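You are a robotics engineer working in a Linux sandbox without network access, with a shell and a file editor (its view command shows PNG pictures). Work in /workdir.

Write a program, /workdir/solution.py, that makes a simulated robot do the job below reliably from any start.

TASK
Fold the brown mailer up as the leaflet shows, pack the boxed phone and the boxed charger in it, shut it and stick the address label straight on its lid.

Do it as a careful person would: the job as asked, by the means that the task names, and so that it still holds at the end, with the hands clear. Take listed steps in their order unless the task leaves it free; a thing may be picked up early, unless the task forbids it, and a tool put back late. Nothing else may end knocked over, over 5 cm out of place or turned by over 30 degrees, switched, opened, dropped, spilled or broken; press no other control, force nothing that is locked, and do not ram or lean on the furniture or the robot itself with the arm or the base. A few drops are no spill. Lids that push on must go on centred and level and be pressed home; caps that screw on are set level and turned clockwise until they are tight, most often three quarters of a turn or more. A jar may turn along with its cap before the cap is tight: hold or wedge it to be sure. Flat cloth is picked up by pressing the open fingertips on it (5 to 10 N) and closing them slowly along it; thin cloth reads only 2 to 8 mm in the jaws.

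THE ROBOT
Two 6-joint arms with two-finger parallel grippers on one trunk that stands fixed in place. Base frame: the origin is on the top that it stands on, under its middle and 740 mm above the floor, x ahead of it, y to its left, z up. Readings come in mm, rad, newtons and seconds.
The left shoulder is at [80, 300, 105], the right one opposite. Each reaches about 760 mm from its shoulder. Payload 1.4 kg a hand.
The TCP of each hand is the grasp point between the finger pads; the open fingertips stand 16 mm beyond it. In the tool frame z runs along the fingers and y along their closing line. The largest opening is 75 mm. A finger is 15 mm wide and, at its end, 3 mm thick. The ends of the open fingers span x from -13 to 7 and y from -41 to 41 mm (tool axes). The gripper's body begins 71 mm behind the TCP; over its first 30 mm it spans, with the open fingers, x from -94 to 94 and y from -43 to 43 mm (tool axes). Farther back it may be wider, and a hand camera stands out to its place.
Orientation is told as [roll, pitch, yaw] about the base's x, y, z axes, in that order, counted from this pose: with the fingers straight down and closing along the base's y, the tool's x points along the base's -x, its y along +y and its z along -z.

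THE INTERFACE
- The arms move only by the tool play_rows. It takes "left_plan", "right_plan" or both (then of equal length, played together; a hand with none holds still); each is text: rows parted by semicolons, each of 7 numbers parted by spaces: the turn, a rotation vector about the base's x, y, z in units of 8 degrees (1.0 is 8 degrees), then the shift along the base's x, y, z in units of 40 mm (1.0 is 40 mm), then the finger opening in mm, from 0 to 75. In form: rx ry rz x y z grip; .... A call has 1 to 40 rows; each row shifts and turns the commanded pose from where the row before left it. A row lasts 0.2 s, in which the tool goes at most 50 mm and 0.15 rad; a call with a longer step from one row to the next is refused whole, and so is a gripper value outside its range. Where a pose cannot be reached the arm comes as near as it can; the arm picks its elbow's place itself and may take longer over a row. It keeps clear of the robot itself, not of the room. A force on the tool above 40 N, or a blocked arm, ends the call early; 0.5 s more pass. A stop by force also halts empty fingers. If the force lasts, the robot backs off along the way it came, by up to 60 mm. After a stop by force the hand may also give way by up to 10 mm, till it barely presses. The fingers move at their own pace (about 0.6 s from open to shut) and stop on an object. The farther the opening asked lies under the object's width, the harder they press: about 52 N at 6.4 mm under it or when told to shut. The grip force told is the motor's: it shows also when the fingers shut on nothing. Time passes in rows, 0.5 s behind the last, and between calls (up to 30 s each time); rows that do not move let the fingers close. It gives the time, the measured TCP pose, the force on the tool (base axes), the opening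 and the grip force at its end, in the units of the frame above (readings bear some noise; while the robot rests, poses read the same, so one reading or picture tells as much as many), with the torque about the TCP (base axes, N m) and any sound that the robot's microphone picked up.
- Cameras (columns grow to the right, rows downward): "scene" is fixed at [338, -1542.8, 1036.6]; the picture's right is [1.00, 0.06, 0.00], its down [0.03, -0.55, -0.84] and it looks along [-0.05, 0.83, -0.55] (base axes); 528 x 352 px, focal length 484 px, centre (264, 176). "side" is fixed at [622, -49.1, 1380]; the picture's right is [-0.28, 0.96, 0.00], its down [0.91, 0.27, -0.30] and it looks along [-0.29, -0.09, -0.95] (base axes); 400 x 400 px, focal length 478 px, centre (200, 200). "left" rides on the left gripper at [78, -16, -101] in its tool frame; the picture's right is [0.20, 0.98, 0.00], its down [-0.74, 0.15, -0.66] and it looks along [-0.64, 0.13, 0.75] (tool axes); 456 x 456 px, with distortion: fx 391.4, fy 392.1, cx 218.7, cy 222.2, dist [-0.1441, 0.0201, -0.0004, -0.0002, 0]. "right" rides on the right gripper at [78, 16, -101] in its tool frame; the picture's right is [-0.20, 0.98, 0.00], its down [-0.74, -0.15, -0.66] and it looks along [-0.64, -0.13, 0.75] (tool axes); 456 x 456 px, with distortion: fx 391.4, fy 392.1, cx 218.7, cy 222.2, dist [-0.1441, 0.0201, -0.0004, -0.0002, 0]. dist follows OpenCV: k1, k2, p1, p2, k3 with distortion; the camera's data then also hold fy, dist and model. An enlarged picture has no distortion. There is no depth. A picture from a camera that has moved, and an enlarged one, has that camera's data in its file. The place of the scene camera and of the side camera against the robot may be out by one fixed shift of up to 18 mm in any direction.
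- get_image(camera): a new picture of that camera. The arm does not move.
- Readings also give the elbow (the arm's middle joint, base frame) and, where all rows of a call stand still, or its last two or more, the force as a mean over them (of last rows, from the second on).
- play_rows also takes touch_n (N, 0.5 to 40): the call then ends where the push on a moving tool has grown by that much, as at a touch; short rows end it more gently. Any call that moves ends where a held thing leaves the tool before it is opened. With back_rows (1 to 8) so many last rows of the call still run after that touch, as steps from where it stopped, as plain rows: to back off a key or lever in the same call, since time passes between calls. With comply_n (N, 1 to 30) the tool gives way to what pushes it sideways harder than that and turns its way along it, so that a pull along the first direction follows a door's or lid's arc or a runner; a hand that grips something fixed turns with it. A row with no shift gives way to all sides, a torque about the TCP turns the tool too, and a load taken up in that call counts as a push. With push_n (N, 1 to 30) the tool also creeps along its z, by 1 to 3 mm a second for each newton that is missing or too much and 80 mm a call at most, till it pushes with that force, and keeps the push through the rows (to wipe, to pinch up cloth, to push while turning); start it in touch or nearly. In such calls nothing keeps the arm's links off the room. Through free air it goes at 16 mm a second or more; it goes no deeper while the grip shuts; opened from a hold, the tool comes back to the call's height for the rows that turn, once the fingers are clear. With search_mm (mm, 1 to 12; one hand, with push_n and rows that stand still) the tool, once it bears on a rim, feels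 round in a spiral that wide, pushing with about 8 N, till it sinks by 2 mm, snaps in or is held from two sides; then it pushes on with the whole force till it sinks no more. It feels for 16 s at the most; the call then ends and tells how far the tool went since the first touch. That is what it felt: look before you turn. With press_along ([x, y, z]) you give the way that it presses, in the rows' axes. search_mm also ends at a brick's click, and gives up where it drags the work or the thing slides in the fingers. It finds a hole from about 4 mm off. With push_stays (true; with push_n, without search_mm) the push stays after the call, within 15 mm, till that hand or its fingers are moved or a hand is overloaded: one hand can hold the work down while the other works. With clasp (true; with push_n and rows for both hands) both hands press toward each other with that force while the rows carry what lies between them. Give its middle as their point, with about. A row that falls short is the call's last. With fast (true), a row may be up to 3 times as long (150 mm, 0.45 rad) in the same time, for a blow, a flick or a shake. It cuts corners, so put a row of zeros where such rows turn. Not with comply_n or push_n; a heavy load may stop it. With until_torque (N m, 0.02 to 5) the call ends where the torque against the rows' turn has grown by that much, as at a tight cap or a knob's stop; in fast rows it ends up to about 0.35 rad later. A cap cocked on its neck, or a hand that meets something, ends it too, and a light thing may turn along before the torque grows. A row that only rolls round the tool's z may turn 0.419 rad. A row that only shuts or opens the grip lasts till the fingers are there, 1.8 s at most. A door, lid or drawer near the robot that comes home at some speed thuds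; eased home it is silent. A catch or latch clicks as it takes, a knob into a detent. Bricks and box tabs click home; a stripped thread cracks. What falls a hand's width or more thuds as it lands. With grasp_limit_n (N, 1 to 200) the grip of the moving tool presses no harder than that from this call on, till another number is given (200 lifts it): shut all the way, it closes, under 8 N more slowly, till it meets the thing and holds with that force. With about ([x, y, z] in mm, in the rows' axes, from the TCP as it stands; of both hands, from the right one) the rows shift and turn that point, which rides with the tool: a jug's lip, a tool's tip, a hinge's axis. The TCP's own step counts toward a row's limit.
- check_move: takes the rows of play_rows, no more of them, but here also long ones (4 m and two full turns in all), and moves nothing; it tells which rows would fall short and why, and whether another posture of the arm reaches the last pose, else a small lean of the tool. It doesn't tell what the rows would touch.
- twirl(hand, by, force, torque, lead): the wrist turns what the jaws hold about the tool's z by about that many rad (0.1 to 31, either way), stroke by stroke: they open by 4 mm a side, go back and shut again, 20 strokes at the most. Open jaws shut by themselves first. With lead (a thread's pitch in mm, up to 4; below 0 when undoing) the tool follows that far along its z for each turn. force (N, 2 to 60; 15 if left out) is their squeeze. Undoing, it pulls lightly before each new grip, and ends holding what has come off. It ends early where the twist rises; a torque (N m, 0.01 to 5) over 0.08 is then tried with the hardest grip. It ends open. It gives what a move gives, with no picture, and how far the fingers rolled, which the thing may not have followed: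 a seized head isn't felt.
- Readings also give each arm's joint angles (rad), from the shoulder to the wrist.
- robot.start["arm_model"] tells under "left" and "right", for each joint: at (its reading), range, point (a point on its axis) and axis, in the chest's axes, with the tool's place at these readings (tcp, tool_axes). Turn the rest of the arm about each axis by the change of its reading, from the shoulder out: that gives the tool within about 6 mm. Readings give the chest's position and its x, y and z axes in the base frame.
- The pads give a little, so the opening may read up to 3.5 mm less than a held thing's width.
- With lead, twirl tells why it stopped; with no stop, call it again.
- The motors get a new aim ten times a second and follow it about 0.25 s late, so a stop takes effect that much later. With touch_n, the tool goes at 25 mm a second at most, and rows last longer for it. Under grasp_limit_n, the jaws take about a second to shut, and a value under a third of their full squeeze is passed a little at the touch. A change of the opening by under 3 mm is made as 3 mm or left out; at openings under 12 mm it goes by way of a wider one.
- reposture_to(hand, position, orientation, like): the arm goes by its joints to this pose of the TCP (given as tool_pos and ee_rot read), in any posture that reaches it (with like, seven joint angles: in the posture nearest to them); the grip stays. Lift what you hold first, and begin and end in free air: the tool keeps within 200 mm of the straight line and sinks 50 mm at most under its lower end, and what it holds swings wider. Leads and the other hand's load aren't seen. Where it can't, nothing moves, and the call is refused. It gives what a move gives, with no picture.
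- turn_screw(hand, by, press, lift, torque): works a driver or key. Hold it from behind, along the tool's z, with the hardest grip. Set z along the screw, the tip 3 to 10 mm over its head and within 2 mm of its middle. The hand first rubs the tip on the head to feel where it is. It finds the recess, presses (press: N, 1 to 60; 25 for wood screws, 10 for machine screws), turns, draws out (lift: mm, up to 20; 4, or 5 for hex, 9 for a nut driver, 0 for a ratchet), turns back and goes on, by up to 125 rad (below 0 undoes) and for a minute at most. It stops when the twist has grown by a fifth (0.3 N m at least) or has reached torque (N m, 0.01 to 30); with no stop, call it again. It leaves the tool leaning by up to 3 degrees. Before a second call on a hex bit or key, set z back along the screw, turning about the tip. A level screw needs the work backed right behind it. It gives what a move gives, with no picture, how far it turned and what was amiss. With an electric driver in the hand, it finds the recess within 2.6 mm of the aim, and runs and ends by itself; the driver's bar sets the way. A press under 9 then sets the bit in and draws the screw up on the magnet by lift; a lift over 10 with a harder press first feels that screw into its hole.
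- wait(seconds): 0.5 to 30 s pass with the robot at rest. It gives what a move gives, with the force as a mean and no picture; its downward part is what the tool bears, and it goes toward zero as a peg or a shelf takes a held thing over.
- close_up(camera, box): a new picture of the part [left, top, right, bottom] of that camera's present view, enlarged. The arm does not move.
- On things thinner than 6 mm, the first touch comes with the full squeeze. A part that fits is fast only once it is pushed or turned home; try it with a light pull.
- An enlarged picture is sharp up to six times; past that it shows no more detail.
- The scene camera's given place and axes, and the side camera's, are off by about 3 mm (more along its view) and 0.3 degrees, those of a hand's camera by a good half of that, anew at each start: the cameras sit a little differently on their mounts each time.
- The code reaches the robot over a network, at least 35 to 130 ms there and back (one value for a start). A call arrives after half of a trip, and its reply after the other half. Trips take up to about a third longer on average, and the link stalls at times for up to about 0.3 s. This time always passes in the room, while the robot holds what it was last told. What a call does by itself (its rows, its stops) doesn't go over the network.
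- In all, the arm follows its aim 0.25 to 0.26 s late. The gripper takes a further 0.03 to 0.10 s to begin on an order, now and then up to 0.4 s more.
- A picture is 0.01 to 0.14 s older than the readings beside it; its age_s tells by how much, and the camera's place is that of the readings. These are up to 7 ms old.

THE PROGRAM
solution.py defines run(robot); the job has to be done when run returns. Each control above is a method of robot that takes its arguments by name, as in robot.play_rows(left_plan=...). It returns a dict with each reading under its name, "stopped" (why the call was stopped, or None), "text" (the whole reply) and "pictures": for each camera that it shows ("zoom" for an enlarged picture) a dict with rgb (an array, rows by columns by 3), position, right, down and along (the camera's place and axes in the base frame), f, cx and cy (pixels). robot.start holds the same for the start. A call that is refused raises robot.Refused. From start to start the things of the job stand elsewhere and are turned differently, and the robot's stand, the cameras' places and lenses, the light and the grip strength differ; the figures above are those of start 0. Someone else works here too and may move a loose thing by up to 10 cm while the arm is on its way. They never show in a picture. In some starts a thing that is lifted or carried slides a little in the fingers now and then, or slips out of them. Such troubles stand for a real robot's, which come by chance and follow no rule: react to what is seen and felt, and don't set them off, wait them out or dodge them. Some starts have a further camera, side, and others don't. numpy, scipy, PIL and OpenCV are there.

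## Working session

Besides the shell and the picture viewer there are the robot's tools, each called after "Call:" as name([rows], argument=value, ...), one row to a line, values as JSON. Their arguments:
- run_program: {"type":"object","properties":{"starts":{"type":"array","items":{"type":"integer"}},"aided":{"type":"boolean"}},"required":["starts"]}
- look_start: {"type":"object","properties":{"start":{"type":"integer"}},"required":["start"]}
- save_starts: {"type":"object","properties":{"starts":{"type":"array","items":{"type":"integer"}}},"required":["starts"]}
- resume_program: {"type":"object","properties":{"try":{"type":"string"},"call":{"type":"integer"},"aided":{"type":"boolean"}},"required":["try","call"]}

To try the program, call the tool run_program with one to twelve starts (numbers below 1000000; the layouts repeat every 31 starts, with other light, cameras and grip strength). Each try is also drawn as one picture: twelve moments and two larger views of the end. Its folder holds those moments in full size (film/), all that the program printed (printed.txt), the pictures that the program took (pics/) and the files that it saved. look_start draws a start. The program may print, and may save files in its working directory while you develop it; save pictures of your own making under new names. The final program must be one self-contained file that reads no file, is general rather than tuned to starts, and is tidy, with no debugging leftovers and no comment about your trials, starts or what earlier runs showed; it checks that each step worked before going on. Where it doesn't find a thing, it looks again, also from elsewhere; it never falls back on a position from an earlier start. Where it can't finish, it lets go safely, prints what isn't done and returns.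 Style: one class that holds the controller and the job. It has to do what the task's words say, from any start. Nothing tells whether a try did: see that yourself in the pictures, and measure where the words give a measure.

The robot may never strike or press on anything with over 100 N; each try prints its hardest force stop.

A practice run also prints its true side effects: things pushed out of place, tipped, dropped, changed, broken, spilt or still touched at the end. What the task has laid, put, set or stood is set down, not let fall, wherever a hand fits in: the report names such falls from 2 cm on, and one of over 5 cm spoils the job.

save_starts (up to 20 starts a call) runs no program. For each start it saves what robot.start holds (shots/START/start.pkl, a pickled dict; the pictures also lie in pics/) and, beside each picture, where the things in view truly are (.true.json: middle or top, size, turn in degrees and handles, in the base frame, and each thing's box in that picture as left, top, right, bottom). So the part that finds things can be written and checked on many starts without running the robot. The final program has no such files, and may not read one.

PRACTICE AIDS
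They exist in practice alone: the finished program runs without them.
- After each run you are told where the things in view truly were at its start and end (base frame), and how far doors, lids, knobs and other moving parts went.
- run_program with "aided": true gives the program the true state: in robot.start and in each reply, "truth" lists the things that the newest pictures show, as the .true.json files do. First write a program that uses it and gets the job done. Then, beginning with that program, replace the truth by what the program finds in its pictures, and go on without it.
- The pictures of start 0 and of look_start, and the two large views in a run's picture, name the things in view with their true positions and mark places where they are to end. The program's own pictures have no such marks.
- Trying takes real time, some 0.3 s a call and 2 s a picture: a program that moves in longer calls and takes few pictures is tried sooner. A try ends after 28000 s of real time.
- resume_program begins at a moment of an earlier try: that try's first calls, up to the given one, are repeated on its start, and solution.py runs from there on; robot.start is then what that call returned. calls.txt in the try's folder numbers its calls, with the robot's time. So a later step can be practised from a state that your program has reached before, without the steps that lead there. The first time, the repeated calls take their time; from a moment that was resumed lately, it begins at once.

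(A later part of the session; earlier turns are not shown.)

```bash
cd /workdir; cat src/c_plan.py src/e_look.py
```

```text
    # ---------------------------------------------------------------- keeping clear

    def balls(self, hand, target, joints, opening, loaded=True):
        """The hand, what it holds and its arm as balls; the first four are the ends of the fingers."""
        arm, load = self.arms[hand], self.held.load if loaded and hand not in self.free_hands() else []
        parts = np.vstack([np.repeat(FINGER, 2, 0), PALM, vec(*HAND_CAMERA) * [1, -OUTWARD[hand], 1, 1], *load])
        finger = np.r_[np.tile(SIDES, len(FINGER)), np.zeros(len(parts) - 2 * len(FINGER))]
        parts[finger < 0, 1] *= -1
        spread = np.multiply.outer(opening, finger / 2)[..., None] * target[..., None, :3, 1]
        lift, bend, pitch = np.moveaxis(np.exp(-1j * np.cumsum((joints - arm.at)[..., 1:4, None], -2)), -2, 0)
        shoulder, elbow, knuckle, wrist = arm.plane
        upper, fore = (elbow - shoulder) * lift, (knuckle - elbow) * bend
        spots = shoulder + np.concatenate([upper * np.linspace(0.5, 1, 3),
                                           upper + fore * np.linspace(0.06 + 0.2j, 1, 6),
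                                           upper + fore + (wrist - knuckle + vec(0, 62)) * pitch], -1)
        level = spots.real * np.exp(1j * arm.sense[0] * joints[..., :1])
        centres = np.concatenate([apply(target, parts[:, :3]) + spread,
                                  arm.foot + vec(level.real, level.imag, spots.imag)], -2)
        return vec(*np.moveaxis(centres, -1, 0), np.r_[parts[:, 3], np.full(spots.shape[-1], 40.0)])

    def balls_at(self, hand, target, opening=0.0):
        return self.balls(hand, target, self.solve(hand, target)[0], opening)

    def balls_now(self, hand, loaded=True):
        return self.balls(hand, self.tool(hand), self.joints(hand), self.opening(hand), loaded)

    def room_blocks(self, skip=()):
        """The table, the robot's pole and shoulders, all that lies behind and beside it, and the things."""
        berth = 47 + 4 * self.crowded
        blocks = [block(WORLD, (-500, -1500, -60), (min(self.edge, 900), 1500, 0)),
                  block(WORLD, (-50, -50, 0), (50, 50, 900)), block(WORLD, (-500, -1500, 0), (-60, 1500, 500)),
                  *[block(shift(self.arms[hand].foot), *corners) for hand in HANDS for corners in (
                      [(-44, -44, 0), (44, 44, 65)], [(-47, -berth, 65), (15 + berth, berth, 150)])],
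                  block(WORLD, (-500, self.wall - 8, -300), (1500, 1500, 900))]
        if self.last_seen is None:
            return blocks + [block(WORLD, (170, -1500, 0), (900, 1500, SIZES['feeder'][2]))]
        sizes = {name: np.add(size, np.multiply((20, 20, 12), name == 'label')) for name, size in SIZES.items()}
        return blocks + [block(frame, sizes[name] * (-0.5, -0.5, 0), sizes[name] * (0.5, 0.5, 1))
                         for name, frame in self.things.items() if name not in skip]

    def surroundings(self, box=None, folds=None, skip=()):
        """The room's blocks and the mailer's panels, as they are or as they will be."""
        box, blocks = self.box if box is None else box, self.room_blocks(skip)
        for name, panel in panel_poses({**self.folds, **(folds or {})}).items():
            if name not in skip and box is not None:
                low, high = np.min(PANELS[name][3], 0), np.max(PANELS[name][3], 0) - (25 * (name[0] == 'wing'), 0)
                blocks.append(block(box @ panel, (*low, 0), (*high, CARD)))
        return np.stack(np.broadcast_arrays(*blocks, WORLD if box is None else box)[:-1], -3)

    def trouble(self, hand, target, blocks, opening=0.0, other=None, margin=5.0):
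        """Zero where the arm reaches a pose with room to spare, and the greater the less it does.

        Each time that the robot has found its arms too near each other in this step, more room between them counts.
        """
        joints, room = self.solve(hand, target)
        balls = self.balls(hand, target, joints, opening)
        trouble = short_of(room, margin) ** 2 + (short_of(gaps(balls[..., 4:, :], blocks), margin) ** 2).sum(-1) / 4
        gap = np.inf if other is None else apart(balls, other)
        return trouble + short_of(gap, margin + 4) ** 2 / 4 + self.crowded * short_of(gap, 60) / 12

    def route(self, hand, first, last, blocks, opening, wary):
        """Poses through free air from one pose to another, along which every joint turns evenly; None if none.

        A boxed thing in the hand is kept over the table where that can be done.
        """
        weight, (low, high) = np.degrees(vec(7, 7, 6, 4, 3.5, 2)), self.limits(hand)
        ends, other = np.clip(self.solve(hand, np.array([first, last]))[0], low, high), self.balls_now(OTHER[hand])

        def steps(a, b, size):
            return np.linspace(a, b, int(norm((b - a) * weight) / size) + 2)[1:]

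        def clearance(joints):
            tools = self.forward(hand, joints)
            balls, inset = self.balls(hand, tools, joints, opening), np.maximum(5, self.edge - 30 - tools[:, 0, 3])
            return np.min([gaps(balls, blocks).min(-1), apart(balls, other) + 8, 6 * self.unfolded(joints),
                           *[inset] * bool(self.holds_box() and hand == self.held.hand)], 0)

        def free(a, b, margin):
            joints = steps(a, b, 18)
            near_ends = (end_gaps - 2 + 0.1 * norm((joints[:, None] - ends) * weight)).min(1)
            return (clearance(joints) >= np.minimum(margin, near_ends)).all()

        def sample():
            lifted = shift(vec(*self.random.normal(0, 60, 2), self.random.uniform(0, 220))) @ between(
                first, last, np.clip(self.random.uniform(-0.3, 1.3), 0, 1))
            spread = self.random.normal(0, self.random.choice([0.1, 0.3, 0.6]), 6)
            return np.clip(self.solve(hand, lifted)[0] + spread, low + 0.07, high - 0.07)

        def search(margin, tries):
            if free(*ends, margin):
                return list(ends)
            trees = [[[end]] for end in ends]
            for _ in range(tries):
                joints, reached = sample(), []
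                for tree in trees:
                    way = tree[norm((np.array([way[-1] for way in tree]) - joints) * weight).argmin()]
                    for end in (joints, steps(way[-1], joints, 90)[0]):
                        if free(way[-1], end, margin):
                            tree.append(way + [end])
                            reached += [tree[-1]] * (end is joints)
                            break
                if len(reached) == 2:
                    return shorten(reached[0] + reached[1][-2::-1], margin)
            return None

        def shorten(way, margin):
            for _ in range(4):
                way = way[:1] + [q for a, b in zip(way, way[1:]) for q in steps(a, b, 90)]
                short, k = way[:1], 0
                while k < len(way) - 1:
                    k = next(n for n in range(len(way) - 1, k, -1) if n == k + 1 or free(way[k], way[n], margin))
                    short.append(way[k])
                way = short[::-1]
            return way

        end_gaps = clearance(ends)
        way = wary and search(45, 300) or search(24, 150) or search(12, 300) or search(4, 400)
        return way and [*self.forward(hand, np.vstack([steps(a, b, 42) for a, b in zip(way, way[1:])]))[:-1], last]

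    def travel(self, hand, goal, grip=None, blocks=None):
        """Move a hand through free air as near to a goal as it reaches, and make up for what the arm falls short."""
        (joints, room), (low, high) = self.solve(hand, goal), self.limits(hand)
        if room < 1:
            goal = self.forward(hand, np.clip(joints, low + 0.03, high - 0.03))
        blocks = self.surroundings() if blocks is None else blocks
        grip = self.grip[hand] if grip is None else grip
        for attempt in range(3):
            self.anchor(hand)
            path = self.route(hand, self.aim[hand], goal, blocks, grip, attempt > 0)
            require(path, f'the {hand} arm finds no free way')
            if self.move(hand, *path, grip=grip, step=45):
                self.anchor(hand)
                return norm(self.tip(hand) - apply(goal, TIP)) < 2.5 or self.move(hand, goal)
        raise RuntimeError(f'the {hand} arm was stopped on its way')

    # ---------------------------------------------------------------- keeping track of the mailer

    def state(self):
        """The mailer's place, its turn and its folds as one row of numbers."""
        return np.r_[self.box[:2, 3], yaw_of(self.box), [self.folds[name] for name in HINGES]]

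    def silhouettes(self, view, states):
        """The pixels of a view's tones that the mailer covers, for each of some states."""
        boxes, folds = unpack(states)
        faces = [self.project(view, apply(boxes @ panel, vec(*np.transpose(PANELS[name][3]), z)))[0]
                 for name, panel in panel_poses(folds).items() for z in (0, CARD)]
        for corners in zip(*[np.int32(4 * face - 6) for face in faces]):
            mask = np.zeros(view.tone.shape, np.uint8)
            for face in corners:
                cv2.fillPoly(mask, [face], 1, shift=4)
            yield mask

    def learn_tone(self, view):
        """Note a camera's tone of card, and return where its view has that tone on other things than the mailer."""
        mask = next(self.silhouettes(view, self.state()[None]))
        tones = view.tone[(mask > 0) & np.isfinite(view.tone)]
        if len(tones) > 100 or view.camera not in self.tones:
            self.tones[view.camera] = np.median(tones) if len(tones) else np.nan
        alike = (abs(view.tone - self.tones[view.camera]) < 0.8) & (cv2.dilate(mask, np.ones((5, 5))) == 0)
        return Record(camera=view.camera, focal=view.focal, centre=view.centre, alike=alike)

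    def card_map(self, view):
        """The area of card that each pixel shows; below zero for other things, and zero where it can't be told."""
        tone = view.tone - self.tones[view.camera]
        card = np.float32(np.nan_to_num(np.clip(np.minimum(5 * tone + 3, 4 - 2 * tone), -1, 1)))
        for old in self.backdrop:
            if old.camera == view.camera:
                scale = view.focal / old.focal
                warp = np.c_[np.diag(scale), (view.centre - 1.5 - scale * (old.centre - 1.5)) / 4]
                card[(cv2.warpAffine(np.float32(old.alike), warp, card.shape[::-1]) > 0.1) & (card > 0)] = 0
        feeder = self.things.get('feeder', self.box)
        if norm((feeder - view.eye)[:2, 3]) < norm((self.box - view.eye)[:2, 3]):
            corners = apply(feeder, grid((-0.55, 0.85), (-0.55, 0.55), (0, 1)) * SIZES['feeder'])
            hull = cv2.convexHull(np.int32(self.project(view, corners)[0] / 4))
            card = np.maximum(card, cv2.fillConvexPoly(np.full_like(card, -1), hull, 0))
        size = 4 * norm((self.box - view.eye)[:3, 3]) / view.focal.mean()
        return cv2.GaussianBlur(card, (0, 0), 2.5 / size) * size ** 2

    def overlap(self, view, card, states):
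        """How much card the mailer covers in a view, for each of some states."""
        return np.array([cv2.mean(card, mask)[0] * cv2.countNonZero(mask) for mask in self.silhouettes(view, states)])

    def inner_edges(self, view, state):
        """The length of a state's edges of card before card that a view shows, less those that it fails to show."""
        outline = self.mailer_outline(view, *unpack(state))
        strength, pixels, outward = self.contrast(view, outline, (-1.5, 0, 1.5), 2.0)
        seen = np.isfinite(strength.max(1))
        spots = pixels[seen] / norm(outward).mean()
        lengths = 9 / np.exp(-cdist(spots, spots, 'sqeuclidean') / 25).sum(1) * (outline.shade[seen] > 0)
        return lengths @ (np.clip(strength[seen].max(1), 0, 1) - 0.5)

    def evolve(self, score, states, loose, count=70):
        """The state with the highest score, by differential evolution of the loose parts of some states."""
        states = np.clip(states, LEAST, MOST)
        states = states[np.argsort(-score(states))[:count]]
        scores, random = score(states), self.random
        for _ in range(count):
            leaders = states[random.choice(np.argsort(-scores)[:count // 6], count)]
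            steps = leaders - states + random.permutation(states) - random.permutation(states)
            steps *= random.uniform(0.4, 0.9, (count, 1)) * (
                random.random(steps.shape) < random.uniform(0.2, 1.2, (count, 1)))
            trials = np.clip(states + steps + loose * random.normal(0, 0.4, steps.shape), LEAST, MOST)
            gains = score(trials) - scores
            states[gains > 0], scores = trials[gains > 0], scores + np.maximum(gains, 0)
        return states[scores.argmax()]

    def track(self, views, expected, touched):
        """How well some views, from 0 to 1, show the mailer in the state that suits them best, and that state.

        The silhouettes give most of it, and the inner edges the panels that stand before other card.
        """
        fast = self.fast.union(LID[1:] if self.is_shut(unpack(self.last_seen)[1]) else ())
        free = np.array([True] * 3 + [name not in fast for name in HINGES])
        loose = free & ([True] * 3 + [name in (*touched, 'lid', 'flap') for name in HINGES])
        stiffness, cards = np.r_[5, 5, 5, np.where(loose, 20, 70)[3:]], [self.card_map(view) for view in views]
        axes = np.eye(len(free))

        def score(states):
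            covered = sum(self.overlap(view, card, states) for view, card in zip(views, cards))
            return covered - np.sqrt(abs(states - expected)) @ stiffness

        wild, old = self.random.random((2, 700, 1))
        states = np.where(loose & (old < 0.3), np.r_[expected[:3], self.last_seen[3:]], expected)
        jumps = self.random.normal(0, 35 - 23 * axes[2], states.shape)
        states += jumps * (self.random.random(states.shape) < wild * loose)
        state = self.evolve(score, states, loose)
        for axis in np.vstack([axes[free]] * 2):
            states = np.clip(state + np.outer(np.arange(-14, 15) * abs(np.arange(-14, 15)) / 2, axis), LEAST, MOST)
            state = states[score(states).argmax()]
        for axis in axes[3:][loose[3:]]:
            states = np.unique(np.clip(state + np.outer(np.arange(-180, 180, 4), axis), LEAST, MOST), axis=0)
            scores = score(states)
            state = max((scores[k] + 6 * sum(self.inner_edges(view, states[k]) for view in views), *states[k])
                        for k in np.flatnonzero(scores > scores.max() - 400))[1:]

        def outline(view, change=np.zeros(free.sum())):
            return self.mailer_outline(view, *unpack(state + change @ axes[free]))

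        change = self.fit(views, outline, (1.5 + 1.5 * loose)[free], (4, 2.5))[0]
        state = np.clip(state + change @ axes[free], LEAST, MOST)
        pixels = self.project(views[0], self.mailer_points(*unpack(state)))[0]
        within = ((pixels > 0) & (pixels < views[0].colour.shape[1::-1])).all(1).mean()
        support = self.support(views, outline, 3)
        return support.sum() / max(60, len(support)) * min(1, within + 0.15), state

    def look(self, touched=()):
        """See how the mailer lies and is folded. Where that stays in doubt, look wider, and from a hand as well."""
        expected, fits = self.state(), []
        for attempt, guess in enumerate((expected, expected, self.last_seen)):
            box = unpack(guess)[0]
            points = np.vstack([self.mailer_points(box, unpack(state)[1])[::8] for state in (expected, self.last_seen)])
            self.clear_view(points)
            views = [self.zoom(camera, points, 160 if attempt else 60) for camera in self.fixed_cameras]
            if attempt or len(views) < 2:
                views += self.watch(points, attempt == 2)
            fits.append((*self.track(views, guess, HINGES if attempt else touched), views))
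            if fits[-1][0] > 0.75:
                break
        support, state, views = max(fits, key=lambda fit: fit[0])
        require(support > 0.5, 'the mailer cannot be made out')
        self.last_seen, (self.box, self.folds) = state, unpack(state)
        if self.is_shut(self.folds):
            frame = self.match_thing('stuck label', views, self.box)
            if frame is not None and (abs(apply(inverse(self.box), frame[:3, 3])) < (50, 80, 1)).all():
                self.label_place = inverse(self.box) @ frame
                self.fast.update(LID)

    @staticmethod
    def is_shut(folds):
        return folds['lid'] > 82

    def in_place(self):
        """Whether the mailer still lies where it was last seen."""
        view = self.zoom(self.fixed_cameras[0], self.mailer_points()[::6], 100)
        shifts = grid(*[(0, -15, 15, -40, 40, -80, 80)] * 2) @ np.eye(2, len(LEAST))
        covered = self.overlap(view, np.maximum(self.card_map(view), 0), self.state() + shifts)
        return covered.max() - covered[0] < 1500
```

```bash
cd /workdir; cat src/f_place.py; ls runs/116_start429 runs/116_start429/film; cat lg.sh stp.sh
```

```text
    # ---------------------------------------------------------------- choosing a way and a place

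    def overhang(self, at, targets, margin):
        """The cost of a stop below the table's top that isn't well beyond its edge."""
        return short_of(apply(targets, at.point)[..., 0] - self.edge, margin + 11) ** 2 / 4 * (at.place[2] < 0)

    def place_cost(self, option, boxes):
        """The cost, at each pose, of a loose mailer lying near the table's edge or in the way of a fetching hand."""
        costs = (short_of(self.edge - boxes[:, 0, 3], np.maximum(65, 95 * boxes[:, 0, 0]) * option.loose) / 6) ** 2
        if option.fetch and not self.held:
            panels = self.surroundings(boxes, option.stops[0].folds)[:, -len(PANELS):]
            costs += (short_of(gaps(option.fetch.balls, panels), 8) ** 2).sum(1) / 4
        return costs

    def screen(self, option, hand, boxes, margin):
        """Roughly what a way would cost a hand with the mailer at each of many poses."""
        worst, hold = self.place_cost(option, boxes), option.hold

        def judge(hand, at, choices, costs, skip):
            live = np.flatnonzero(worst < HOPELESS)
            targets = boxes[live, None] @ choices
            costs = costs + short_of(self.solve(hand, targets)[1], margin) ** 2
            best = targets[np.arange(len(live)), costs.argmin(1)]
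            costs = costs.min(1) + self.overhang(at, best, margin)
            hopeful = costs < HOPELESS
            blocks = self.surroundings(boxes[live[hopeful]], at.folds, {*PANELS} - {'lid', 'flap'} | {*skip})
            balls = self.balls_at(hand, best[hopeful], at.opening)[:, 5::2]
            costs[hopeful] += (short_of(gaps(balls, blocks), margin - 6) ** 2).sum(-1) / 4
            worst[live] = np.maximum(worst[live], costs)

        for at in option.stops[2::2] + option.stops[:2]:
            turns = np.unique(np.vstack([(0, 0, 0), np.diag(at.give), -np.diag(at.give)]), axis=0)
            judge(hand, at, tip_pose(at.axes @ rotation(turns), at.place, at.point), turns.any(1), option.skip)
        if hold:
            axes = hold.axes[::1 + 4 * (len(hold.axes) > 40)]
            judge(OTHER[hand], stop(hold.spot, None, folds=option.stops[hold.start].folds), tip_pose(axes, hold.spot),
                  (3 + hold.force) * (1 + axes[:, 2, 2]), hold.skip)
        return worst + option.cost

    def plan(self, hand, stops, skip, box, margin):
        """The poses of a hand's stops, each turned from its wished axes no more than it must be, and their costs."""
        poses, costs = [], []
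        for at in stops:
            blocks, change = self.surroundings(box, at.folds, skip), np.zeros(3)
            turns = np.unique(grid(*[(-1, 0, 1)] * 3) * np.minimum(at.give, 20), axis=0)
            for size in (0, 1, 0.7, 0.35, 0.15):
                changes = change + size * turns[:None if size else 1]
                targets = box @ tip_pose(at.axes @ rotation(changes), at.place, at.point)
                cost = (self.trouble(hand, targets, blocks, at.opening, None, margin)
                        + ((changes / np.maximum(at.give, 1e-6)) ** 2).sum(1))
                change = changes[cost.argmin()]
                if cost.min() < 0.05:
                    break
            poses.append(targets[cost.argmin()])
            costs.append(cost.min() + self.overhang(at, poses[-1], margin))
        return np.array(poses), np.array(costs)

    def plan_hold(self, task, margin):
        """The other hand's pose that holds the mailer best and is clear of the work, and its cost."""
        hold, hand = task.way.hold, OTHER[task.hand]
        offsets = np.unique(grid((-1, 0, 1), (-1, -0.5, 0, 0.5, 1), [0]) * hold.play, axis=0)
        poses = task.box @ tip_pose(hold.axes[:, None], hold.spot + offsets).reshape(-1, 4, 4)
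        costs = np.add.outer((3 + hold.force) * (1 + hold.axes[:, 2, 2]), (norm(offsets) / 35) ** 2).ravel()
        costs += (short_of(self.solve(hand, poses)[1], margin + 3) ** 2
                  + short_of(self.solve(hand, backed(poses, 60))[1], 3) ** 2
                  + short_of(self.edge - apply(poses, TIP)[:, 0], 20 * bool(hold.force)) ** 2)
        worst, wished = np.zeros(len(poses)), self.balls_at(hand, poses[costs.argmin()])
        work = [(self.balls_at(task.hand, target, at.opening), at) for target, at in zip(task.poses, task.way.stops)]
        for rank, (busy, at) in enumerate(sorted(work[hold.start:], key=lambda pair: apart(wished, pair[0]))):
            live = np.argsort(costs + worst)[:max(40, 600 >> rank)]
            poses, costs, worst = poses[live], costs[live], worst[live]
            blocks = self.surroundings(task.box, at.folds, hold.skip)
            flanks = short_of(gaps(self.balls_at(hand, poses)[:, 8:22], blocks), 14) ** 2
            worst = np.maximum(worst, self.trouble(hand, poses, blocks, 0, busy, margin) + flanks.sum(-1) / 40)
        best = np.argmin(costs + worst)
        return poses[best], costs[best] + worst[best]

    def best_task(self, ways, box, margin):
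        """The cheapest of some ways with the mailer at a pose, planned for both hands."""
        options = [(option, hand) for option in ways for hand in option.hands]
        rough = [self.screen(*option, box[None], margin)[0] for option in options]
        best = Record(cost=3 * HOPELESS)
        for k in np.argsort(rough)[:4]:
            if rough[k] < best.cost - 1 or best.cost > GOOD and rough[k] < 3 * HOPELESS:
                option, hand = options[k]
                poses, costs = self.plan(hand, option.stops, option.skip, box, margin)
                cost = option.cost + max(*costs, *self.place_cost(option, box[None]))
                task = Record(way=option, hand=hand, box=box, poses=poses, hold=None, cost=cost)
                if option.hold and task.cost < HOPELESS:
                    task.hold, cost = self.plan_hold(task, margin)
                    task.cost += cost
                best = min(best, task, key=lambda task: task.cost)
        return best

    def outlook(self, ways, boxes, margin):
        return np.min([self.screen(option, hand, boxes, margin) for option in ways for hand in option.hands]
                      + [np.full(len(boxes), np.inf)], 0)

    def leeway(self, boxes):
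        """How far the mailer at each pose is from the things around it, and from tipping over the table's edge."""
        points = self.mailer_points(WORLD)[::3]
        stands = [block(shift(foot), (-50, -50, 8), (50, 50, 400)) for foot in (
            (0, 0, 0), *[self.arms[hand].foot for hand in HANDS])]
        low = vec(*np.moveaxis(apply(boxes, points), -1, 0), 0)
        return np.min([gaps(low, np.array(self.room_blocks()[7:])).min(-1),
                       gaps(low[:, points[:, 2] > 12], np.array(stands)).min(-1, initial=99),
                       self.edge - 40 - apply(boxes, points.mean(0))[:, 0],
                       self.edge - 65 * ('phone' in self.finished) - boxes[:, 0, 3]], 0)

    def places(self, yaws):
        """Poses where the mailer may lie, turned by these angles; the first is the present one. Also their leeway."""
        x, y, yaw = grid(np.arange(-195, 200, 15), np.arange(-540, 541, 30), yaws).T
        boxes = flat_pose(x + self.box[0, 3], y + self.box[1, 3], yaw + yaw_of(self.box))
        order = np.argsort(norm(vec(x, y, yaw)))
        within = (boxes[order, 0, 3] > 205) & (abs(boxes[order, 1, 3]) < 420) & (boxes[order, 0, 3] < self.edge)
        boxes = boxes[order[within | (order == order[0])]]
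        leeway = np.concatenate([self.leeway(part) for part in np.array_split(boxes, 20)])
        free = leeway > min(3, leeway[0] - 1)
        return boxes[free], leeway[free]

    def pinchable(self):
        return self.folds['front'] > 50 and self.folds['lid'] < 25

    def grips(self):
        """Ways to take the mailer along, each with its hands' poses in the mailer's frame.

        One hand pinches the front wall once that stands. Else one presses on the mailer, or two where it is to turn.
        """
        if self.pinchable():
            side, along, lean = grid(SIDES, (-25, 25, 55), (0, 14, 28)).T
            poses = tip_pose(tool_axes(90 * side, lean), vec(66.4 + 35 * cos(self.folds['front']), side * along, 36.5))
            return [{hand: grip} for hand in self.free_hands() for grip in poses]
        all_axes, left = tool_axes(*grid(range(0, 360, 45), (0, 16, 32)).T), np.sign(self.box[1, 1])
        if self.fast:
            return [{hand: tip_pose(axes, vec(0, 0, 72))} for hand in self.free_hands() for axes in all_axes
                    if self.is_shut(self.folds)]
        teams = [*zip(HANDS), HANDS] if self.folds['back'] < 20 else zip(HANDS)
        return [{hand: tip_pose(axes, vec(x, 125 * left * OUTWARD[hand] * (len(hands) - 1), 8)) for hand in hands}
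                for hands in teams for x in (-40, 40) for axes in all_axes]

    def carries(self):
        """Where the mailer can be brought, at what cost, and a function that brings it to one of these places."""
        boxes, leeway = self.places(range(-180, 180, 10) if self.pinchable() else range(-50, 51, 10))
        count, yaws = len(boxes), yaw_of(boxes)
        spots = vec(boxes[:, 0, 3] / 15, boxes[:, 1, 3] / 30, 5.73 * cos(yaws), 5.73 * sin(yaws))
        first, second = cKDTree(spots).query_pairs(1.75, output_type='ndarray').T
        lengths = (norm(spots[first] - spots[second]) / (12 if self.pinchable() else 4)
                   + (short_of(leeway[first] + leeway[second], 36) / 25) ** 2)
        blocks = self.surroundings(boxes, skip=set(PANELS) - ({'lid', 'flap'} if self.folds['lid'] < 80 else {'floor'}))
        grips, edges = [None, *self.grips()], [np.zeros((0, 3))]
        for layer, hands in enumerate(grips[1:], 1):
            able = np.ones(count, bool)
            for hand, grip in hands.items():
                able &= (self.solve(hand, boxes @ grip)[1] > 6) & (self.solve(hand, boxes @ backed(grip, 45))[1] > 2)
                able[able] = gaps(self.balls_at(hand, boxes[able] @ grip)[:, 5::2], blocks[able]).min(-1) > 8
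                able &= apply(boxes @ grip, TIP)[:, 0] < self.edge - 25 + 130 * self.pinchable()
            turning = self.pinchable() or len(hands) > 1
            both = able[first] & able[second] & (turning | (abs(yaws[first] - yaws[second]) < 1))
            here = np.flatnonzero(able)
            edges += [vec(count * layer + first[both], count * layer + second[both], lengths[both]),
                      vec(here, count * layer + here, 3.5 + len(hands) / 2 + 2 * grip[2, 2])]
        starts, ends, lengths = np.concatenate(edges).T
        graph = csr_matrix((lengths, (starts.astype(int), ends.astype(int))), (count * len(grips),) * 2)
        costs, before = dijkstra(graph, False, 0, return_predecessors=True)

        def bring(node):
            path = [node]
            while path[0]:
                path.insert(0, before[path[0]])
            for layer, nodes in groupby(path, lambda node: node // count):
                if layer and not self.carry(grips[layer], boxes[np.array([*nodes]) % count]):
                    break

        return boxes, costs[:count] + (short_of(leeway, 20) / 10) ** 2, bring

    def find_place(self, ways, later, limit):
        """A function that brings the mailer to where a step and those after it go best; None if none beats `limit`."""
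        boxes, costs, bring = self.carries()
        nodes, own = np.flatnonzero(costs[1:] < limit) + 1, np.full(len(boxes), np.inf)
        own[nodes] = self.outlook(ways, boxes[nodes], 9)
        nodes = np.flatnonzero(own < HOPELESS)
        costs[nodes] += self.prospect(later, boxes[nodes], 9)
        hopes, best = costs + own, None
        for _ in range(25):
            node = hopes.argmin()
            if hopes[node] > limit - 1:
                break
            cost = self.best_task(ways, boxes[node], 8).cost
            if cost < HOPELESS and cost + costs[node] < limit:
                best, limit = partial(bring, node), cost + costs[node]
            unlike = norm(vec(*(boxes - boxes[node])[:, :2, 3].T / 40, wrap(yaw_of(boxes) - yaw_of(boxes[node])) / 14))
            hopes += np.clip(cost - own[node], 0, 20) * np.exp(-unlike ** 2)
            hopes[node] = np.inf
        return best

    def prospect(self, later, boxes, margin):
        """What it costs that later steps go badly, or not at all, with the mailer at each pose."""
        return sum(np.minimum(step.weight, self.outlook(step.ways(), boxes, margin) / 2) for step in later)

    # ---------------------------------------------------------------- doing a task

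    def make_room(self, hand, poses, blocks=None):
        """Park the other hand clear of where this one is about to go."""
        balls = self.balls_at(hand, np.array([self.tool(hand), *poses]), 40).reshape(-1, 4)
        self.park(OTHER[hand], self.mailer_points()[::12], blocks, balls)

    def set_hold(self, task):
        """Bring the other hand to its hold; the push is raised in steps, since it overshoots."""
        hand, force = OTHER[task.hand], task.way.hold.force
        self.travel(hand, backed(task.hold, 60), 0)
        require(task.way.hold.start or self.in_place(), 'the mailer was moved')
        require(self.move(hand, task.hold, step=10), 'the holding hand was stopped')
        for push in range(min(force, 7), force + 1, 7) if force else ():
            if not self.press(hand, push, 5):
                self.press(hand, push / 2)
                break
            if norm(self.force(hand)) > 23:
                break

    def lift_hold(self, task):
        if task.way.hold and norm((self.tool(OTHER[task.hand]) - task.hold)[:3, 3]) < 40:
            self.withdraw(OTHER[task.hand], 60)

    def follow(self, task):
        """Take a hand through its stops. Where it is stopped before its way out, it goes back the way it came."""
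        hand, stops, hold = task.hand, task.way.stops[:task.way.until], task.way.hold
        if hold and not hold.start:
            self.make_room(OTHER[hand], [backed(task.hold, 60), task.hold])
            self.set_hold(task)
            self.travel(hand, task.poses[0], stops[0].opening)
        else:
            self.make_room(hand, task.poses)
            self.travel(hand, task.poses[0], stops[0].opening)
            require(self.in_place(), 'the mailer was moved')
        first, openings = 1, [at.opening for at in stops]
        for end, at in enumerate(stops[1:], 2):
            if not (at.firm or at.then or end == len(stops) or stops[end].firm):
                continue
            poses, grips = task.poses[first:end], openings[first:end]
            if at.firm:
                arrived = self.strain(hand, poses[0], at.firm, grips)
            else:
                arrived = self.move(hand, *poses, grip=grips, step=8)
            reached = first + norm((poses - self.tool(hand))[:, :3, 3]).argmin()
            if not arrived and hold and f'({OTHER[hand]} hand)' in self.reading['text']:
                self.anchor(OTHER[hand])
                self.press(OTHER[hand], hold.force / 2, 5)
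                arrived = self.move(hand, *task.poses[reached:end], grip=openings[reached:end], step=8)
            if not arrived:
                way_out = slice(reached - 1, None, -1)
                if end == len(stops):
                    way_out = slice(reached, None)
                    self.lift_hold(task)
                self.move(hand, *task.poses[way_out], grip=openings[way_out], step=8)
                break
            if at.then:
                at.then(task)
            first = end
        if end == len(stops):
            self.folds.update(task.way.result)
        self.lift_hold(task)

    def pause(self, seconds):
        return lambda task: self.wait(seconds)

    def carry(self, grips, boxes):
        """Slide the mailer through poses by some hands' grips, and return whether it came to the last."""
        for hand, grip in grips.items():
            if hand == next(iter(grips)):
                self.make_room(hand, boxes[::2] @ grip, self.surroundings(boxes[::2]).reshape(-1, 4, 4))
            self.travel(hand, self.box @ backed(grip, 45), 40 * self.pinchable())
        require(self.in_place(), 'the mailer was moved')
        poses = np.array([self.box, *boxes[1:]]) @ grip
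        if all(self.move(hand, self.box @ grip) for hand, grip in grips.items()):
            if self.pinchable():
                self.move(hand, grip=0)
                self.move(hand, *raised(poses, 7), poses[-1], step=9)
            else:
                pressed = {'push_n': 11, 'press_along': [0, 0, -1], 'step': 5, 'both': len(grips) > 1}
                self.move(hand, *poses[[0] * 7], *poses, **pressed)
                self.nudge(hand, self.lag(hand) * (1, 1, 0), rest=2, **pressed)
            box = self.tool(hand) @ inverse(grip)
            self.box = flat_pose(*box[:2, 3], yaw_of(box))
        for hand in grips:
            self.move(hand, grip=30 * self.pinchable())
            self.withdraw(hand, 50)
        self.look()
        return norm((self.box - boxes[-1])[:2, 3]) < 20 and abs(wrap(yaw_of(self.box) - yaw_of(boxes[-1]))) < 10
runs/116_start429:
calls.txt
film
film.png
log.txt
mark_01.txt
mark_02.txt
mark_03.txt
mark_04.txt
mark_05.txt
mark_06.txt
pics
printed.txt
rec.pkl
solution.py

runs/116_start429/film:
00_0s.png
01_25s.png
02_41s.png
03_69s.png
04_91s.png
05_116s.png
06_137s.png
07_181s.png
08_233s.png
09_298s.png
10_362s.png
11_454s.png
#!/bin/bash
# lg.sh run-prefix [grep pattern]
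for d in /workdir/runs/$1*; do echo "--- $(basename $d)"; cut -c1-${W:-170} $d/log.txt | sed 's/\. / /g; s/\.\]/]/g; s/  */ /g; s/\[ /[/g' | grep -E "${2:-.}"; done
#!/bin/bash
# stp.sh RUN_start step... : the log of these steps
d=$1; shift; for k in "$@"; do awk -v k="$k" '/^== /{p=($2==k)} p' /workdir/runs/$d/log.txt | cut -c1-${W:-150} | sed 's/\. / /g; s/\.\]/]/g; s/  */ /g; s/\[ /[/g' | grep -v "^EXC\|^end"; done
```

```bash
cd /workdir; W=200 ./lg.sh 116_start429 | head -70; sed -n 120,145p runs/116_start429/calls.txt | cut -c1-260
```

```text
--- 116_start429
 T#49 85s survey [310 -238 -9] 
 edge 415 wall 436 phone [-1.1 0.8 -0.1] charger [-1.9 1.3 -0.2] label [0.9 0.6 -0.3]
== 1 raise the front wall #50 100s
#50 100s do r cost 6.2/1.3 hold [-20 100 7] z [0.1 -0.2 -1 ]
 T#67 138s [306 -240 -11] front=58
== 2 raise the back wall #68 141s
#68 141s carry r[86 -55 36] to [321 -209 -111]
 T#79 166s [318 -208 -111] 
#79 166s do l cost 1.7/0.8 hold [33 -0 7] z [-0.2 0 -1 ]
 T#98 215s [318 -207 -111] back=50
== 3 crease the back wall #99 218s
#99 218s do l cost 0.7/0.0 hold [33 0 7] z [-0.2 0 -1 ]
 T#136 287s q0.72,0.71,0.71 [317 -207 -111] back=89 lid=-30(-8) flap=-1(-37) be+=-40 w+=0(+9) be-=-40(-29)
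== 4 crease the front wall #137 292s
#137 292s do r cost 2.1/0.0 hold [-22 -25 7] z [0 0.4 -0.9]
 SETBACK #140 299s RuntimeError('the mailer was moved') attempt:1932>follow:2128>follow:1467>set_hold:2096>set_hold:1449>require:327
 T#155 324s q0.50,0.60,0.00 [230 -553 -110] err [54 111 20] back=124(-55) lid=-21(-15) flap=0(-22) be+=-36(-5) w+=0(+7) fe-=1(+6) be-=-35(-9) w-=0(+37)
== 5 crease the back wall #156 333s
#156 333s do l cost 1.4/0.0 hold [33 -0 7] z [-0.2 -0 -1 ]
 SETBACK #159 337s RuntimeError('the mailer was moved') attempt:1932>follow:2128>follow:1467>set_hold:2096>set_hold:1449>require:327
 T#173 362s q0.37,0.40,0.65 [182 -553 -102] back=90(+19) lid=-25(-35) flap=1(-61) w+=0(+8) be-=-36(-9) w-=0(+12)
== 6 crease the front wall #174 367s
 SETBACK #174 367s RuntimeError('the arms find no way to do it') attempt:1931>require:327
 T#189 388s q0.62,0.61,0.69 [182 -553 -102] back=90(+12) lid=-25(-26) flap=1(+20) be-=-36(-8) w-=0(+13)
 SETBACK #189 388s RuntimeError('the arms find no way to do it') attempt:1931>require:327
 T#202 412s q0.62,0.74,0.80 [182 -553 -102] lid=-25(-9) flap=1(+20) w-=0(+5)
 SETBACK #202 412s RuntimeError('the arms find no way to do it') attempt:1931>require:327
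 T#209 425s q0.66,0.79 [182 -553 -102] flap=1(+6) w+=0(+5)
 SETBACK #209 425s RuntimeError('the arms find no way to do it') attempt:1931>require:327
 T#218 443s q0.61,0.79 [182 -553 -102] flap=1(+7) w+=0(+6)
 SETBACK #218 443s RuntimeError('the arms find no way to do it') attempt:1931>require:327
 T#223 454s q0.79 [182 -553 -102] flap=1(+8) w+=0(+7) w-=0(+6)
 SETBACK #223 454s RuntimeError('the arms find no way to do it') attempt:1931>require:327
NOTE Giving up: cannot crease the front wall: the arms find no way to do it.
NOTE Not done: folding the mailer, packing the phone, packing the charger, shutting the mailer, sticking the label on straight.
end #223 454s real 638 cpu 108
120 263.1 s play_rows
121 265.7 s play_rows
122 266.5 s play_rows
123 266.5 s close_up
124 266.6 s close_up
125 268.5 s close_up
126 268.6 s close_up
127 272.8 s play_rows
128 273.5 s play_rows
129 273.6 s get_image
130 280.7 s play_rows
131 281.4 s play_rows
132 281.5 s close_up
133 281.6 s close_up
134 286.6 s play_rows
135 287.4 s play_rows
136 287.4 s get_image
137 291.7 s wait
138 298.3 s play_rows
139 299.3 s play_rows
140 299.3 s close_up
141 303.6 s play_rows
142 304.4 s play_rows
143 304.4 s close_up
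144 304.5 s close_up
145 307.0 s close_up
```

```bash
cd /workdir; cat src/b_arm.py; cat tools/pk.py; ls runs/116_start429/pics | head -60
```

```text
class MailerJob:
    """The controller of both arms, what they see, and the job."""

    def __init__(self, robot):
        self.robot = robot
        self.failures = (RuntimeError, ValueError, LookupError, cv2.error, robot.Refused)
        self.reading = robot.start
        self.arms = {hand: self.arm_geometry(robot.start['arm_model'][hand]) for hand in HANDS}
        self.cameras = dict(robot.start['pictures'])
        self.fixed_cameras = [camera for camera in ('side', 'scene') if camera in self.cameras]
        self.errors = {part: np.zeros(6) for part in (*product(HANDS, ('joints', 'base', 'hand camera')),
                                                      *product(self.fixed_cameras, ['fixed camera']))}
        self.grip = {hand: np.clip(self.opening(hand), 0, 75) for hand in HANDS}
        self.aim, self.sent, self.heard, self.crowded = {}, {}, '', 0
        self.anchor(*HANDS)
        self.hand_camera = {hand: inverse(self.read_pose(hand)) @ eye_of(self.cameras[hand]) for hand in HANDS}
        self.sheet = self.flat_sheet()
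        self.box, self.edge, self.wall = None, np.inf, self.arms['left'].foot[1] + 120
        self.folds = dict.fromkeys(HINGES, 0.0)
        self.last_seen, self.fast, self.tones, self.backdrop = None, set(), {}, []
        self.things, self.held, self.label_place, self.finished = {}, None, None, set()
        self.random = np.random.default_rng(0)

    # ---------------------------------------------------------------- kinematics

    def arm_geometry(self, model):
        """The arm's axes and links in the posture nearest to the model's that points the tool straight down."""
        chest = np.array(self.reading['chest position'])
        arm = Record(at=np.array(model['at'])[JOINTS], range=np.array(model['range'])[JOINTS].T,
                     point=np.array(model['point'])[JOINTS] + chest, axis=unit(np.array(model['axis'])[JOINTS]))
        home = vec(0, *arm.at[1:3], np.pi - arm.at[1:3].sum(), np.pi / 2, 0)
        links = self.links(arm, home)
        arm.rest = arm.at
        arm.at, arm.axis, arm.point = home, rotate(links, arm.axis), rotate(links, arm.point) + links[:, :3, 3]
        arm.tool = links[5] @ pose(rotation(rotation_vector(np.array(model['tool_axes']).T)), model['tcp'] + chest)
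        arm.foot, wrist = arm.point[0] * [1, 1, 0], vec(*arm.point[5, :2], arm.point[4, 2])
        arm.plane = [complex(x - arm.foot[0], z) for x, _, z in (*arm.point[1:4], wrist)]
        arm.wrist = apply(inverse(arm.tool), wrist)
        arm.sense = np.sign([arm.axis[0, 2], 1, 1, 1, arm.axis[4, 0], arm.axis[5, 2]])
        return arm

    @staticmethod
    def links(arm, joints):
        links = turn(arm.axis * np.degrees(joints - arm.at)[..., None], arm.point)
        for j in range(1, 6):
            links[..., j, :, :] = links[..., j - 1, :, :] @ links[..., j, :, :]
        return links

    def forward(self, hand, joints):
        return self.links(self.arms[hand], joints)[..., 5, :, :] @ self.arms[hand].tool

    def solve(self, hand, target):
        """The joint angles of a pose, and by how many degrees they stay within their ranges."""
        arm = self.arms[hand]
        wrist = apply(target, arm.wrist) - arm.foot
        heading = np.arctan2(wrist[..., 1], wrist[..., 0])
        axes = target[..., :3, :3] * np.diag(TOOL_DOWN)
        level = (axes[..., 0, :] + 1j * axes[..., 1, :]) * np.exp(-1j * heading)[..., None]
        pitch = np.arctan2(level[..., 2].real, axes[..., 2, 2])
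        swing = -np.arcsin(np.clip(level[..., 2].imag, -1, 1))
        spin = np.arctan2(level[..., 0].imag, level[..., 1].imag)
        shoulder, elbow, knuckle, centre = arm.plane
        upper, fore = elbow - shoulder, knuckle - elbow
        span = norm(wrist[..., :2]) + 1j * wrist[..., 2] + (knuckle - centre) * np.exp(-1j * pitch) - shoulder
        cosine = (abs(span) ** 2 - abs(upper) ** 2 - abs(fore) ** 2) / (2 * abs(upper) * abs(fore))
        bend = np.angle(fore / upper) + np.arccos(np.clip(cosine, -1, 1))
        lift = -np.angle(span / (upper + fore * np.exp(-1j * bend)))
        joints = arm.at + arm.sense * vec(heading, lift, bend, pitch - lift - bend, swing, spin)
        low, high = self.limits(hand)
        room = np.degrees(np.minimum(joints - low, high - joints).min(-1))
        return joints, np.min([room, 100 * (0.95 - cosine), self.unfolded(joints)], 0)

    def limits(self, hand):
        return self.arms[hand].range + np.radians(self.errors[hand, 'joints'])

    @staticmethod
    def unfolded(joints):
        """By how many degrees the elbow may bend further before the hand meets its own arm."""
        return 169 - np.degrees(joints[..., 2] + joints[..., 3] / 2)

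    def sag(self, hand, joints):
        """How far the arm's own weight bends each joint beyond its reading."""
        arm = self.arms[hand]
        links, point = self.links(arm, joints), arm.point
        middles = np.array([point[0], (point[1] + point[2]) / 2, (point[2] + point[3]) / 2 + [40, 0, 0], point[4],
                            point[5] + [0, 0, 20], point[5] + [-5, 0, -50]])
        borne = np.triu(np.ones((6, 6))) * vec(0, 1.3, 0.9, 0.45, 0.35, 0.7) * 9.81e-3
        lever = (borne @ (rotate(links, middles) + links[..., :3, 3])
                 - borne.sum(1)[:, None] * (rotate(links, point) + links[..., :3, 3]))
        return SAG_PER_NM * np.cross(lever, rotate(links, arm.axis))[..., 2]

    def correction(self, hand, joints):
        """The motion from where the TCP reads at these joint angles to where it truly is.

        The joints' offsets turn the tool in its resting posture, but don't shift it there.
        """
        arm, offsets = self.arms[hand], np.radians(self.errors[hand, 'joints'])
        bent, base = joints + offsets + np.radians(self.sag(hand, joints)), BASE_LEAN + self.errors[hand, 'base']
        true, read, true_rest, read_rest = self.forward(hand, np.array([bent, joints, arm.rest + offsets, arm.rest]))
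        return shift(base[3:] - (true_rest - read_rest)[:3, 3]) @ turn(base[:3], arm.foot) @ true @ inverse(read)

    # ---------------------------------------------------------------- readings

    def joints(self, hand):
        return np.array(self.reading[hand + '_joint angles'])[JOINTS]

    def read_pose(self, hand):
        axes = Rotation.from_euler('xyz', self.reading[hand + '_ee_rot']).as_matrix()
        return pose(axes @ TOOL_DOWN, self.reading[hand + '_tool_pos'])

    def tool(self, hand):
        return self.correction(hand, self.joints(hand)) @ self.read_pose(hand)

    def tip(self, hand):
        return apply(self.tool(hand), TIP)

    def lag(self, hand):
        return apply(self.aim[hand], TIP) - self.tip(hand)

    def force(self, hand):
        return np.array(self.reading.get(hand + '_mean force', self.reading[hand + '_wrist_force']))

    def opening(self, hand):
        return self.reading[hand + '_gripper_width']

    def take(self, reply):
        self.reading = reply
        self.heard += ' '.join(re.findall('heard:.*', reply['text']))
        self.crowded = min(3, self.crowded + ('meet the other arm' in reply['text']))
        if self.holds_box() and not self.grasps(self.held.hand, self.held.name):
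            name, self.held = self.held.name, None
            raise RuntimeError(f'the {name} slipped from the fingers')

    def holds_box(self):
        return self.held and self.held.name != 'label'

    def grasps(self, hand, name):
        return -4.7 < self.opening(hand) - SIZES[name][1] < 4

    def free_hands(self):
        return [hand for hand in HANDS if not self.held or hand != self.held.hand]

    def wait(self, seconds):
        self.take(self.robot.wait(seconds=seconds))

    # ---------------------------------------------------------------- motion

    def anchor(self, *hands):
        """Count the next rows from where the hands have got to."""
        for hand in hands:
            self.aim[hand], self.sent[hand] = self.tool(hand), self.read_pose(hand)

    def command(self, hand, target):
        """The pose to ask for so that the TCP truly gets to the target."""
        asked = target
        for _ in range(2):
            asked = inverse(self.correction(hand, self.solve(hand, asked)[0])) @ target
        return asked

    def row(self, hand, target, opening):
        last = self.sent[hand]
        if not np.allclose(target, self.aim[hand], atol=1e-6):
            self.sent[hand] = self.command(hand, target)
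        self.aim[hand], self.grip[hand] = target, opening
        numbers = [*rotation_vector(self.sent[hand] @ inverse(last)) / 8, *(self.sent[hand] - last)[:3, 3] / 40]
        return ' '.join(f'{number:.5f}' for number in numbers) + f' {opening:.1f}'

    def move(self, hand, *path, grip=None, step=10.0, rest=0, both=False, **options):
        """Take a hand through poses in rows of `step` mm, and return whether it got to the end.

        `grip` is an opening to take at once, or a list of openings to reach along with the poses. With `both`, the
        other hand goes along as if the two were one body.
        """
        path, other = path or [self.aim[hand]], inverse(self.aim[hand]) @ self.aim[OTHER[hand]]
        grips = np.broadcast_to(self.grip[hand] if grip is None else grip, len(path))
        rows = [(self.aim[hand], self.grip[hand] if np.ndim(grip) else grips[0])]
        for target, opening in zip(path, grips):
            last, was = rows[-1]
            distance, angle = norm((target - last)[:3, 3]), norm(rotation_vector(target @ inverse(last)))
            parts = np.linspace(0, 1, int(max(distance / step, angle / min(7, step))) + 2)[1:]
            rows += zip(between(last, target, parts), was + parts * (opening - was))
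        rows = rows[1:] + rows[-1:] * rest
        for first in range(0, len(rows), 40):
            plans = {hand + '_plan': ';'.join(self.row(hand, *row) for row in rows[first:first + 40])}
            if both:
                plans[OTHER[hand] + '_plan'] = ';'.join(self.row(OTHER[hand], target @ other, opening)
                                                        for target, opening in rows[first:first + 40])
            self.take(self.robot.play_rows(**plans, **options))
            if self.reading['stopped'] or 'out of reach' in self.reading['text']:
                self.anchor(hand)
                slipped = re.search(r'row (\d+).*left the tool', self.reading['text'])
                if not slipped:
                    return False
                poses, openings = zip(*rows[first + int(slipped[1]):] or rows[-1:])
                return self.move(hand, *poses, grip=openings, step=1.2 * step, **options)
        return True

    def nudge(self, hand, offset, **options):
        return self.move(hand, shift(offset) @ self.aim[hand], **options)

    def strain(self, hand, goal, most, grip=None, within=2.5):
        """Lead the command ahead of a loaded tool, by `most` mm at the most, until its tip is at the goal."""
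        for share in (0.75, 1, 1):
            lead = share * self.lag(hand)
            if not self.move(hand, shift(lead * most / max(most, norm(lead))) @ goal, grip=grip, step=4):
                return False
            if norm(apply(goal, TIP) - self.tip(hand)) < within:
                break
        return True

    def press(self, hand, force, rows=9):
        """Bear on what lies just below the fingers, and keep bearing on it."""
        return self.move(hand, rest=rows, push_n=force, press_along=[0, 0, -1], push_stays=True)

    def rise(self, hand, height):
        self.anchor(hand)
        return self.nudge(hand, vec(0, 0, height), step=12)

    def withdraw(self, hand, distance):
        self.anchor(hand)
        return self.move(hand, backed(self.aim[hand], distance), step=12)
# pk.py RUN n1 n2 ... : montage of the recorded views at these calls
import sys,pickle,glob,cv2
sys.path.insert(0,'/workdir/tools'); from mont import mont
d=glob.glob('/workdir/runs/'+sys.argv[1]+'*')[0]; R=pickle.load(open(d+'/rec.pkl','rb')); ims=[];L=[]
for n in sys.argv[2:]:
    r=min(R,key=lambda r:abs(r['n']-int(n))); ims.append(cv2.imdecode(r['pic']['rgb'],1)); L.append(f"{r['n']} {r['cam']}")
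ims=[cv2.resize(i,None,fx=400/i.shape[0],fy=400/i.shape[0],interpolation=cv2.INTER_AREA) for i in ims]
mont(ims,'/workdir/view/a.png',min(4,len(ims)),1.0,L)
000_left.json
000_left.png
000_right.json
000_right.png
000_scene.json
000_scene.png
000_side.json
000_side.png
004_zoom.json
004_zoom.png
005_zoom.json
005_zoom.png
008_left.json
008_left.png
010_left.json
010_left.png
013_left.json
013_left.png
016_left.json
016_left.png
019_left.json
019_left.png
022_left.json
022_left.png
024_left.json
024_left.png
027_left.json
027_left.png
031_right.json
031_right.png
034_right.json
034_right.png
038_right.json
038_right.png
042_right.json
042_right.png
045_right.json
045_right.png
050_right.json
050_right.png
054_right.json
054_right.png
057_right.json
057_right.png
061_zoom.json
061_zoom.png
063_side.json
063_side.png
064_scene.json
064_scene.png
068_zoom.json
068_zoom.png
087_zoom.json
087_zoom.png
088_zoom.json
088_zoom.png
093_zoom.json
093_zoom.png
101_zoom.json
101_zoom.png
```

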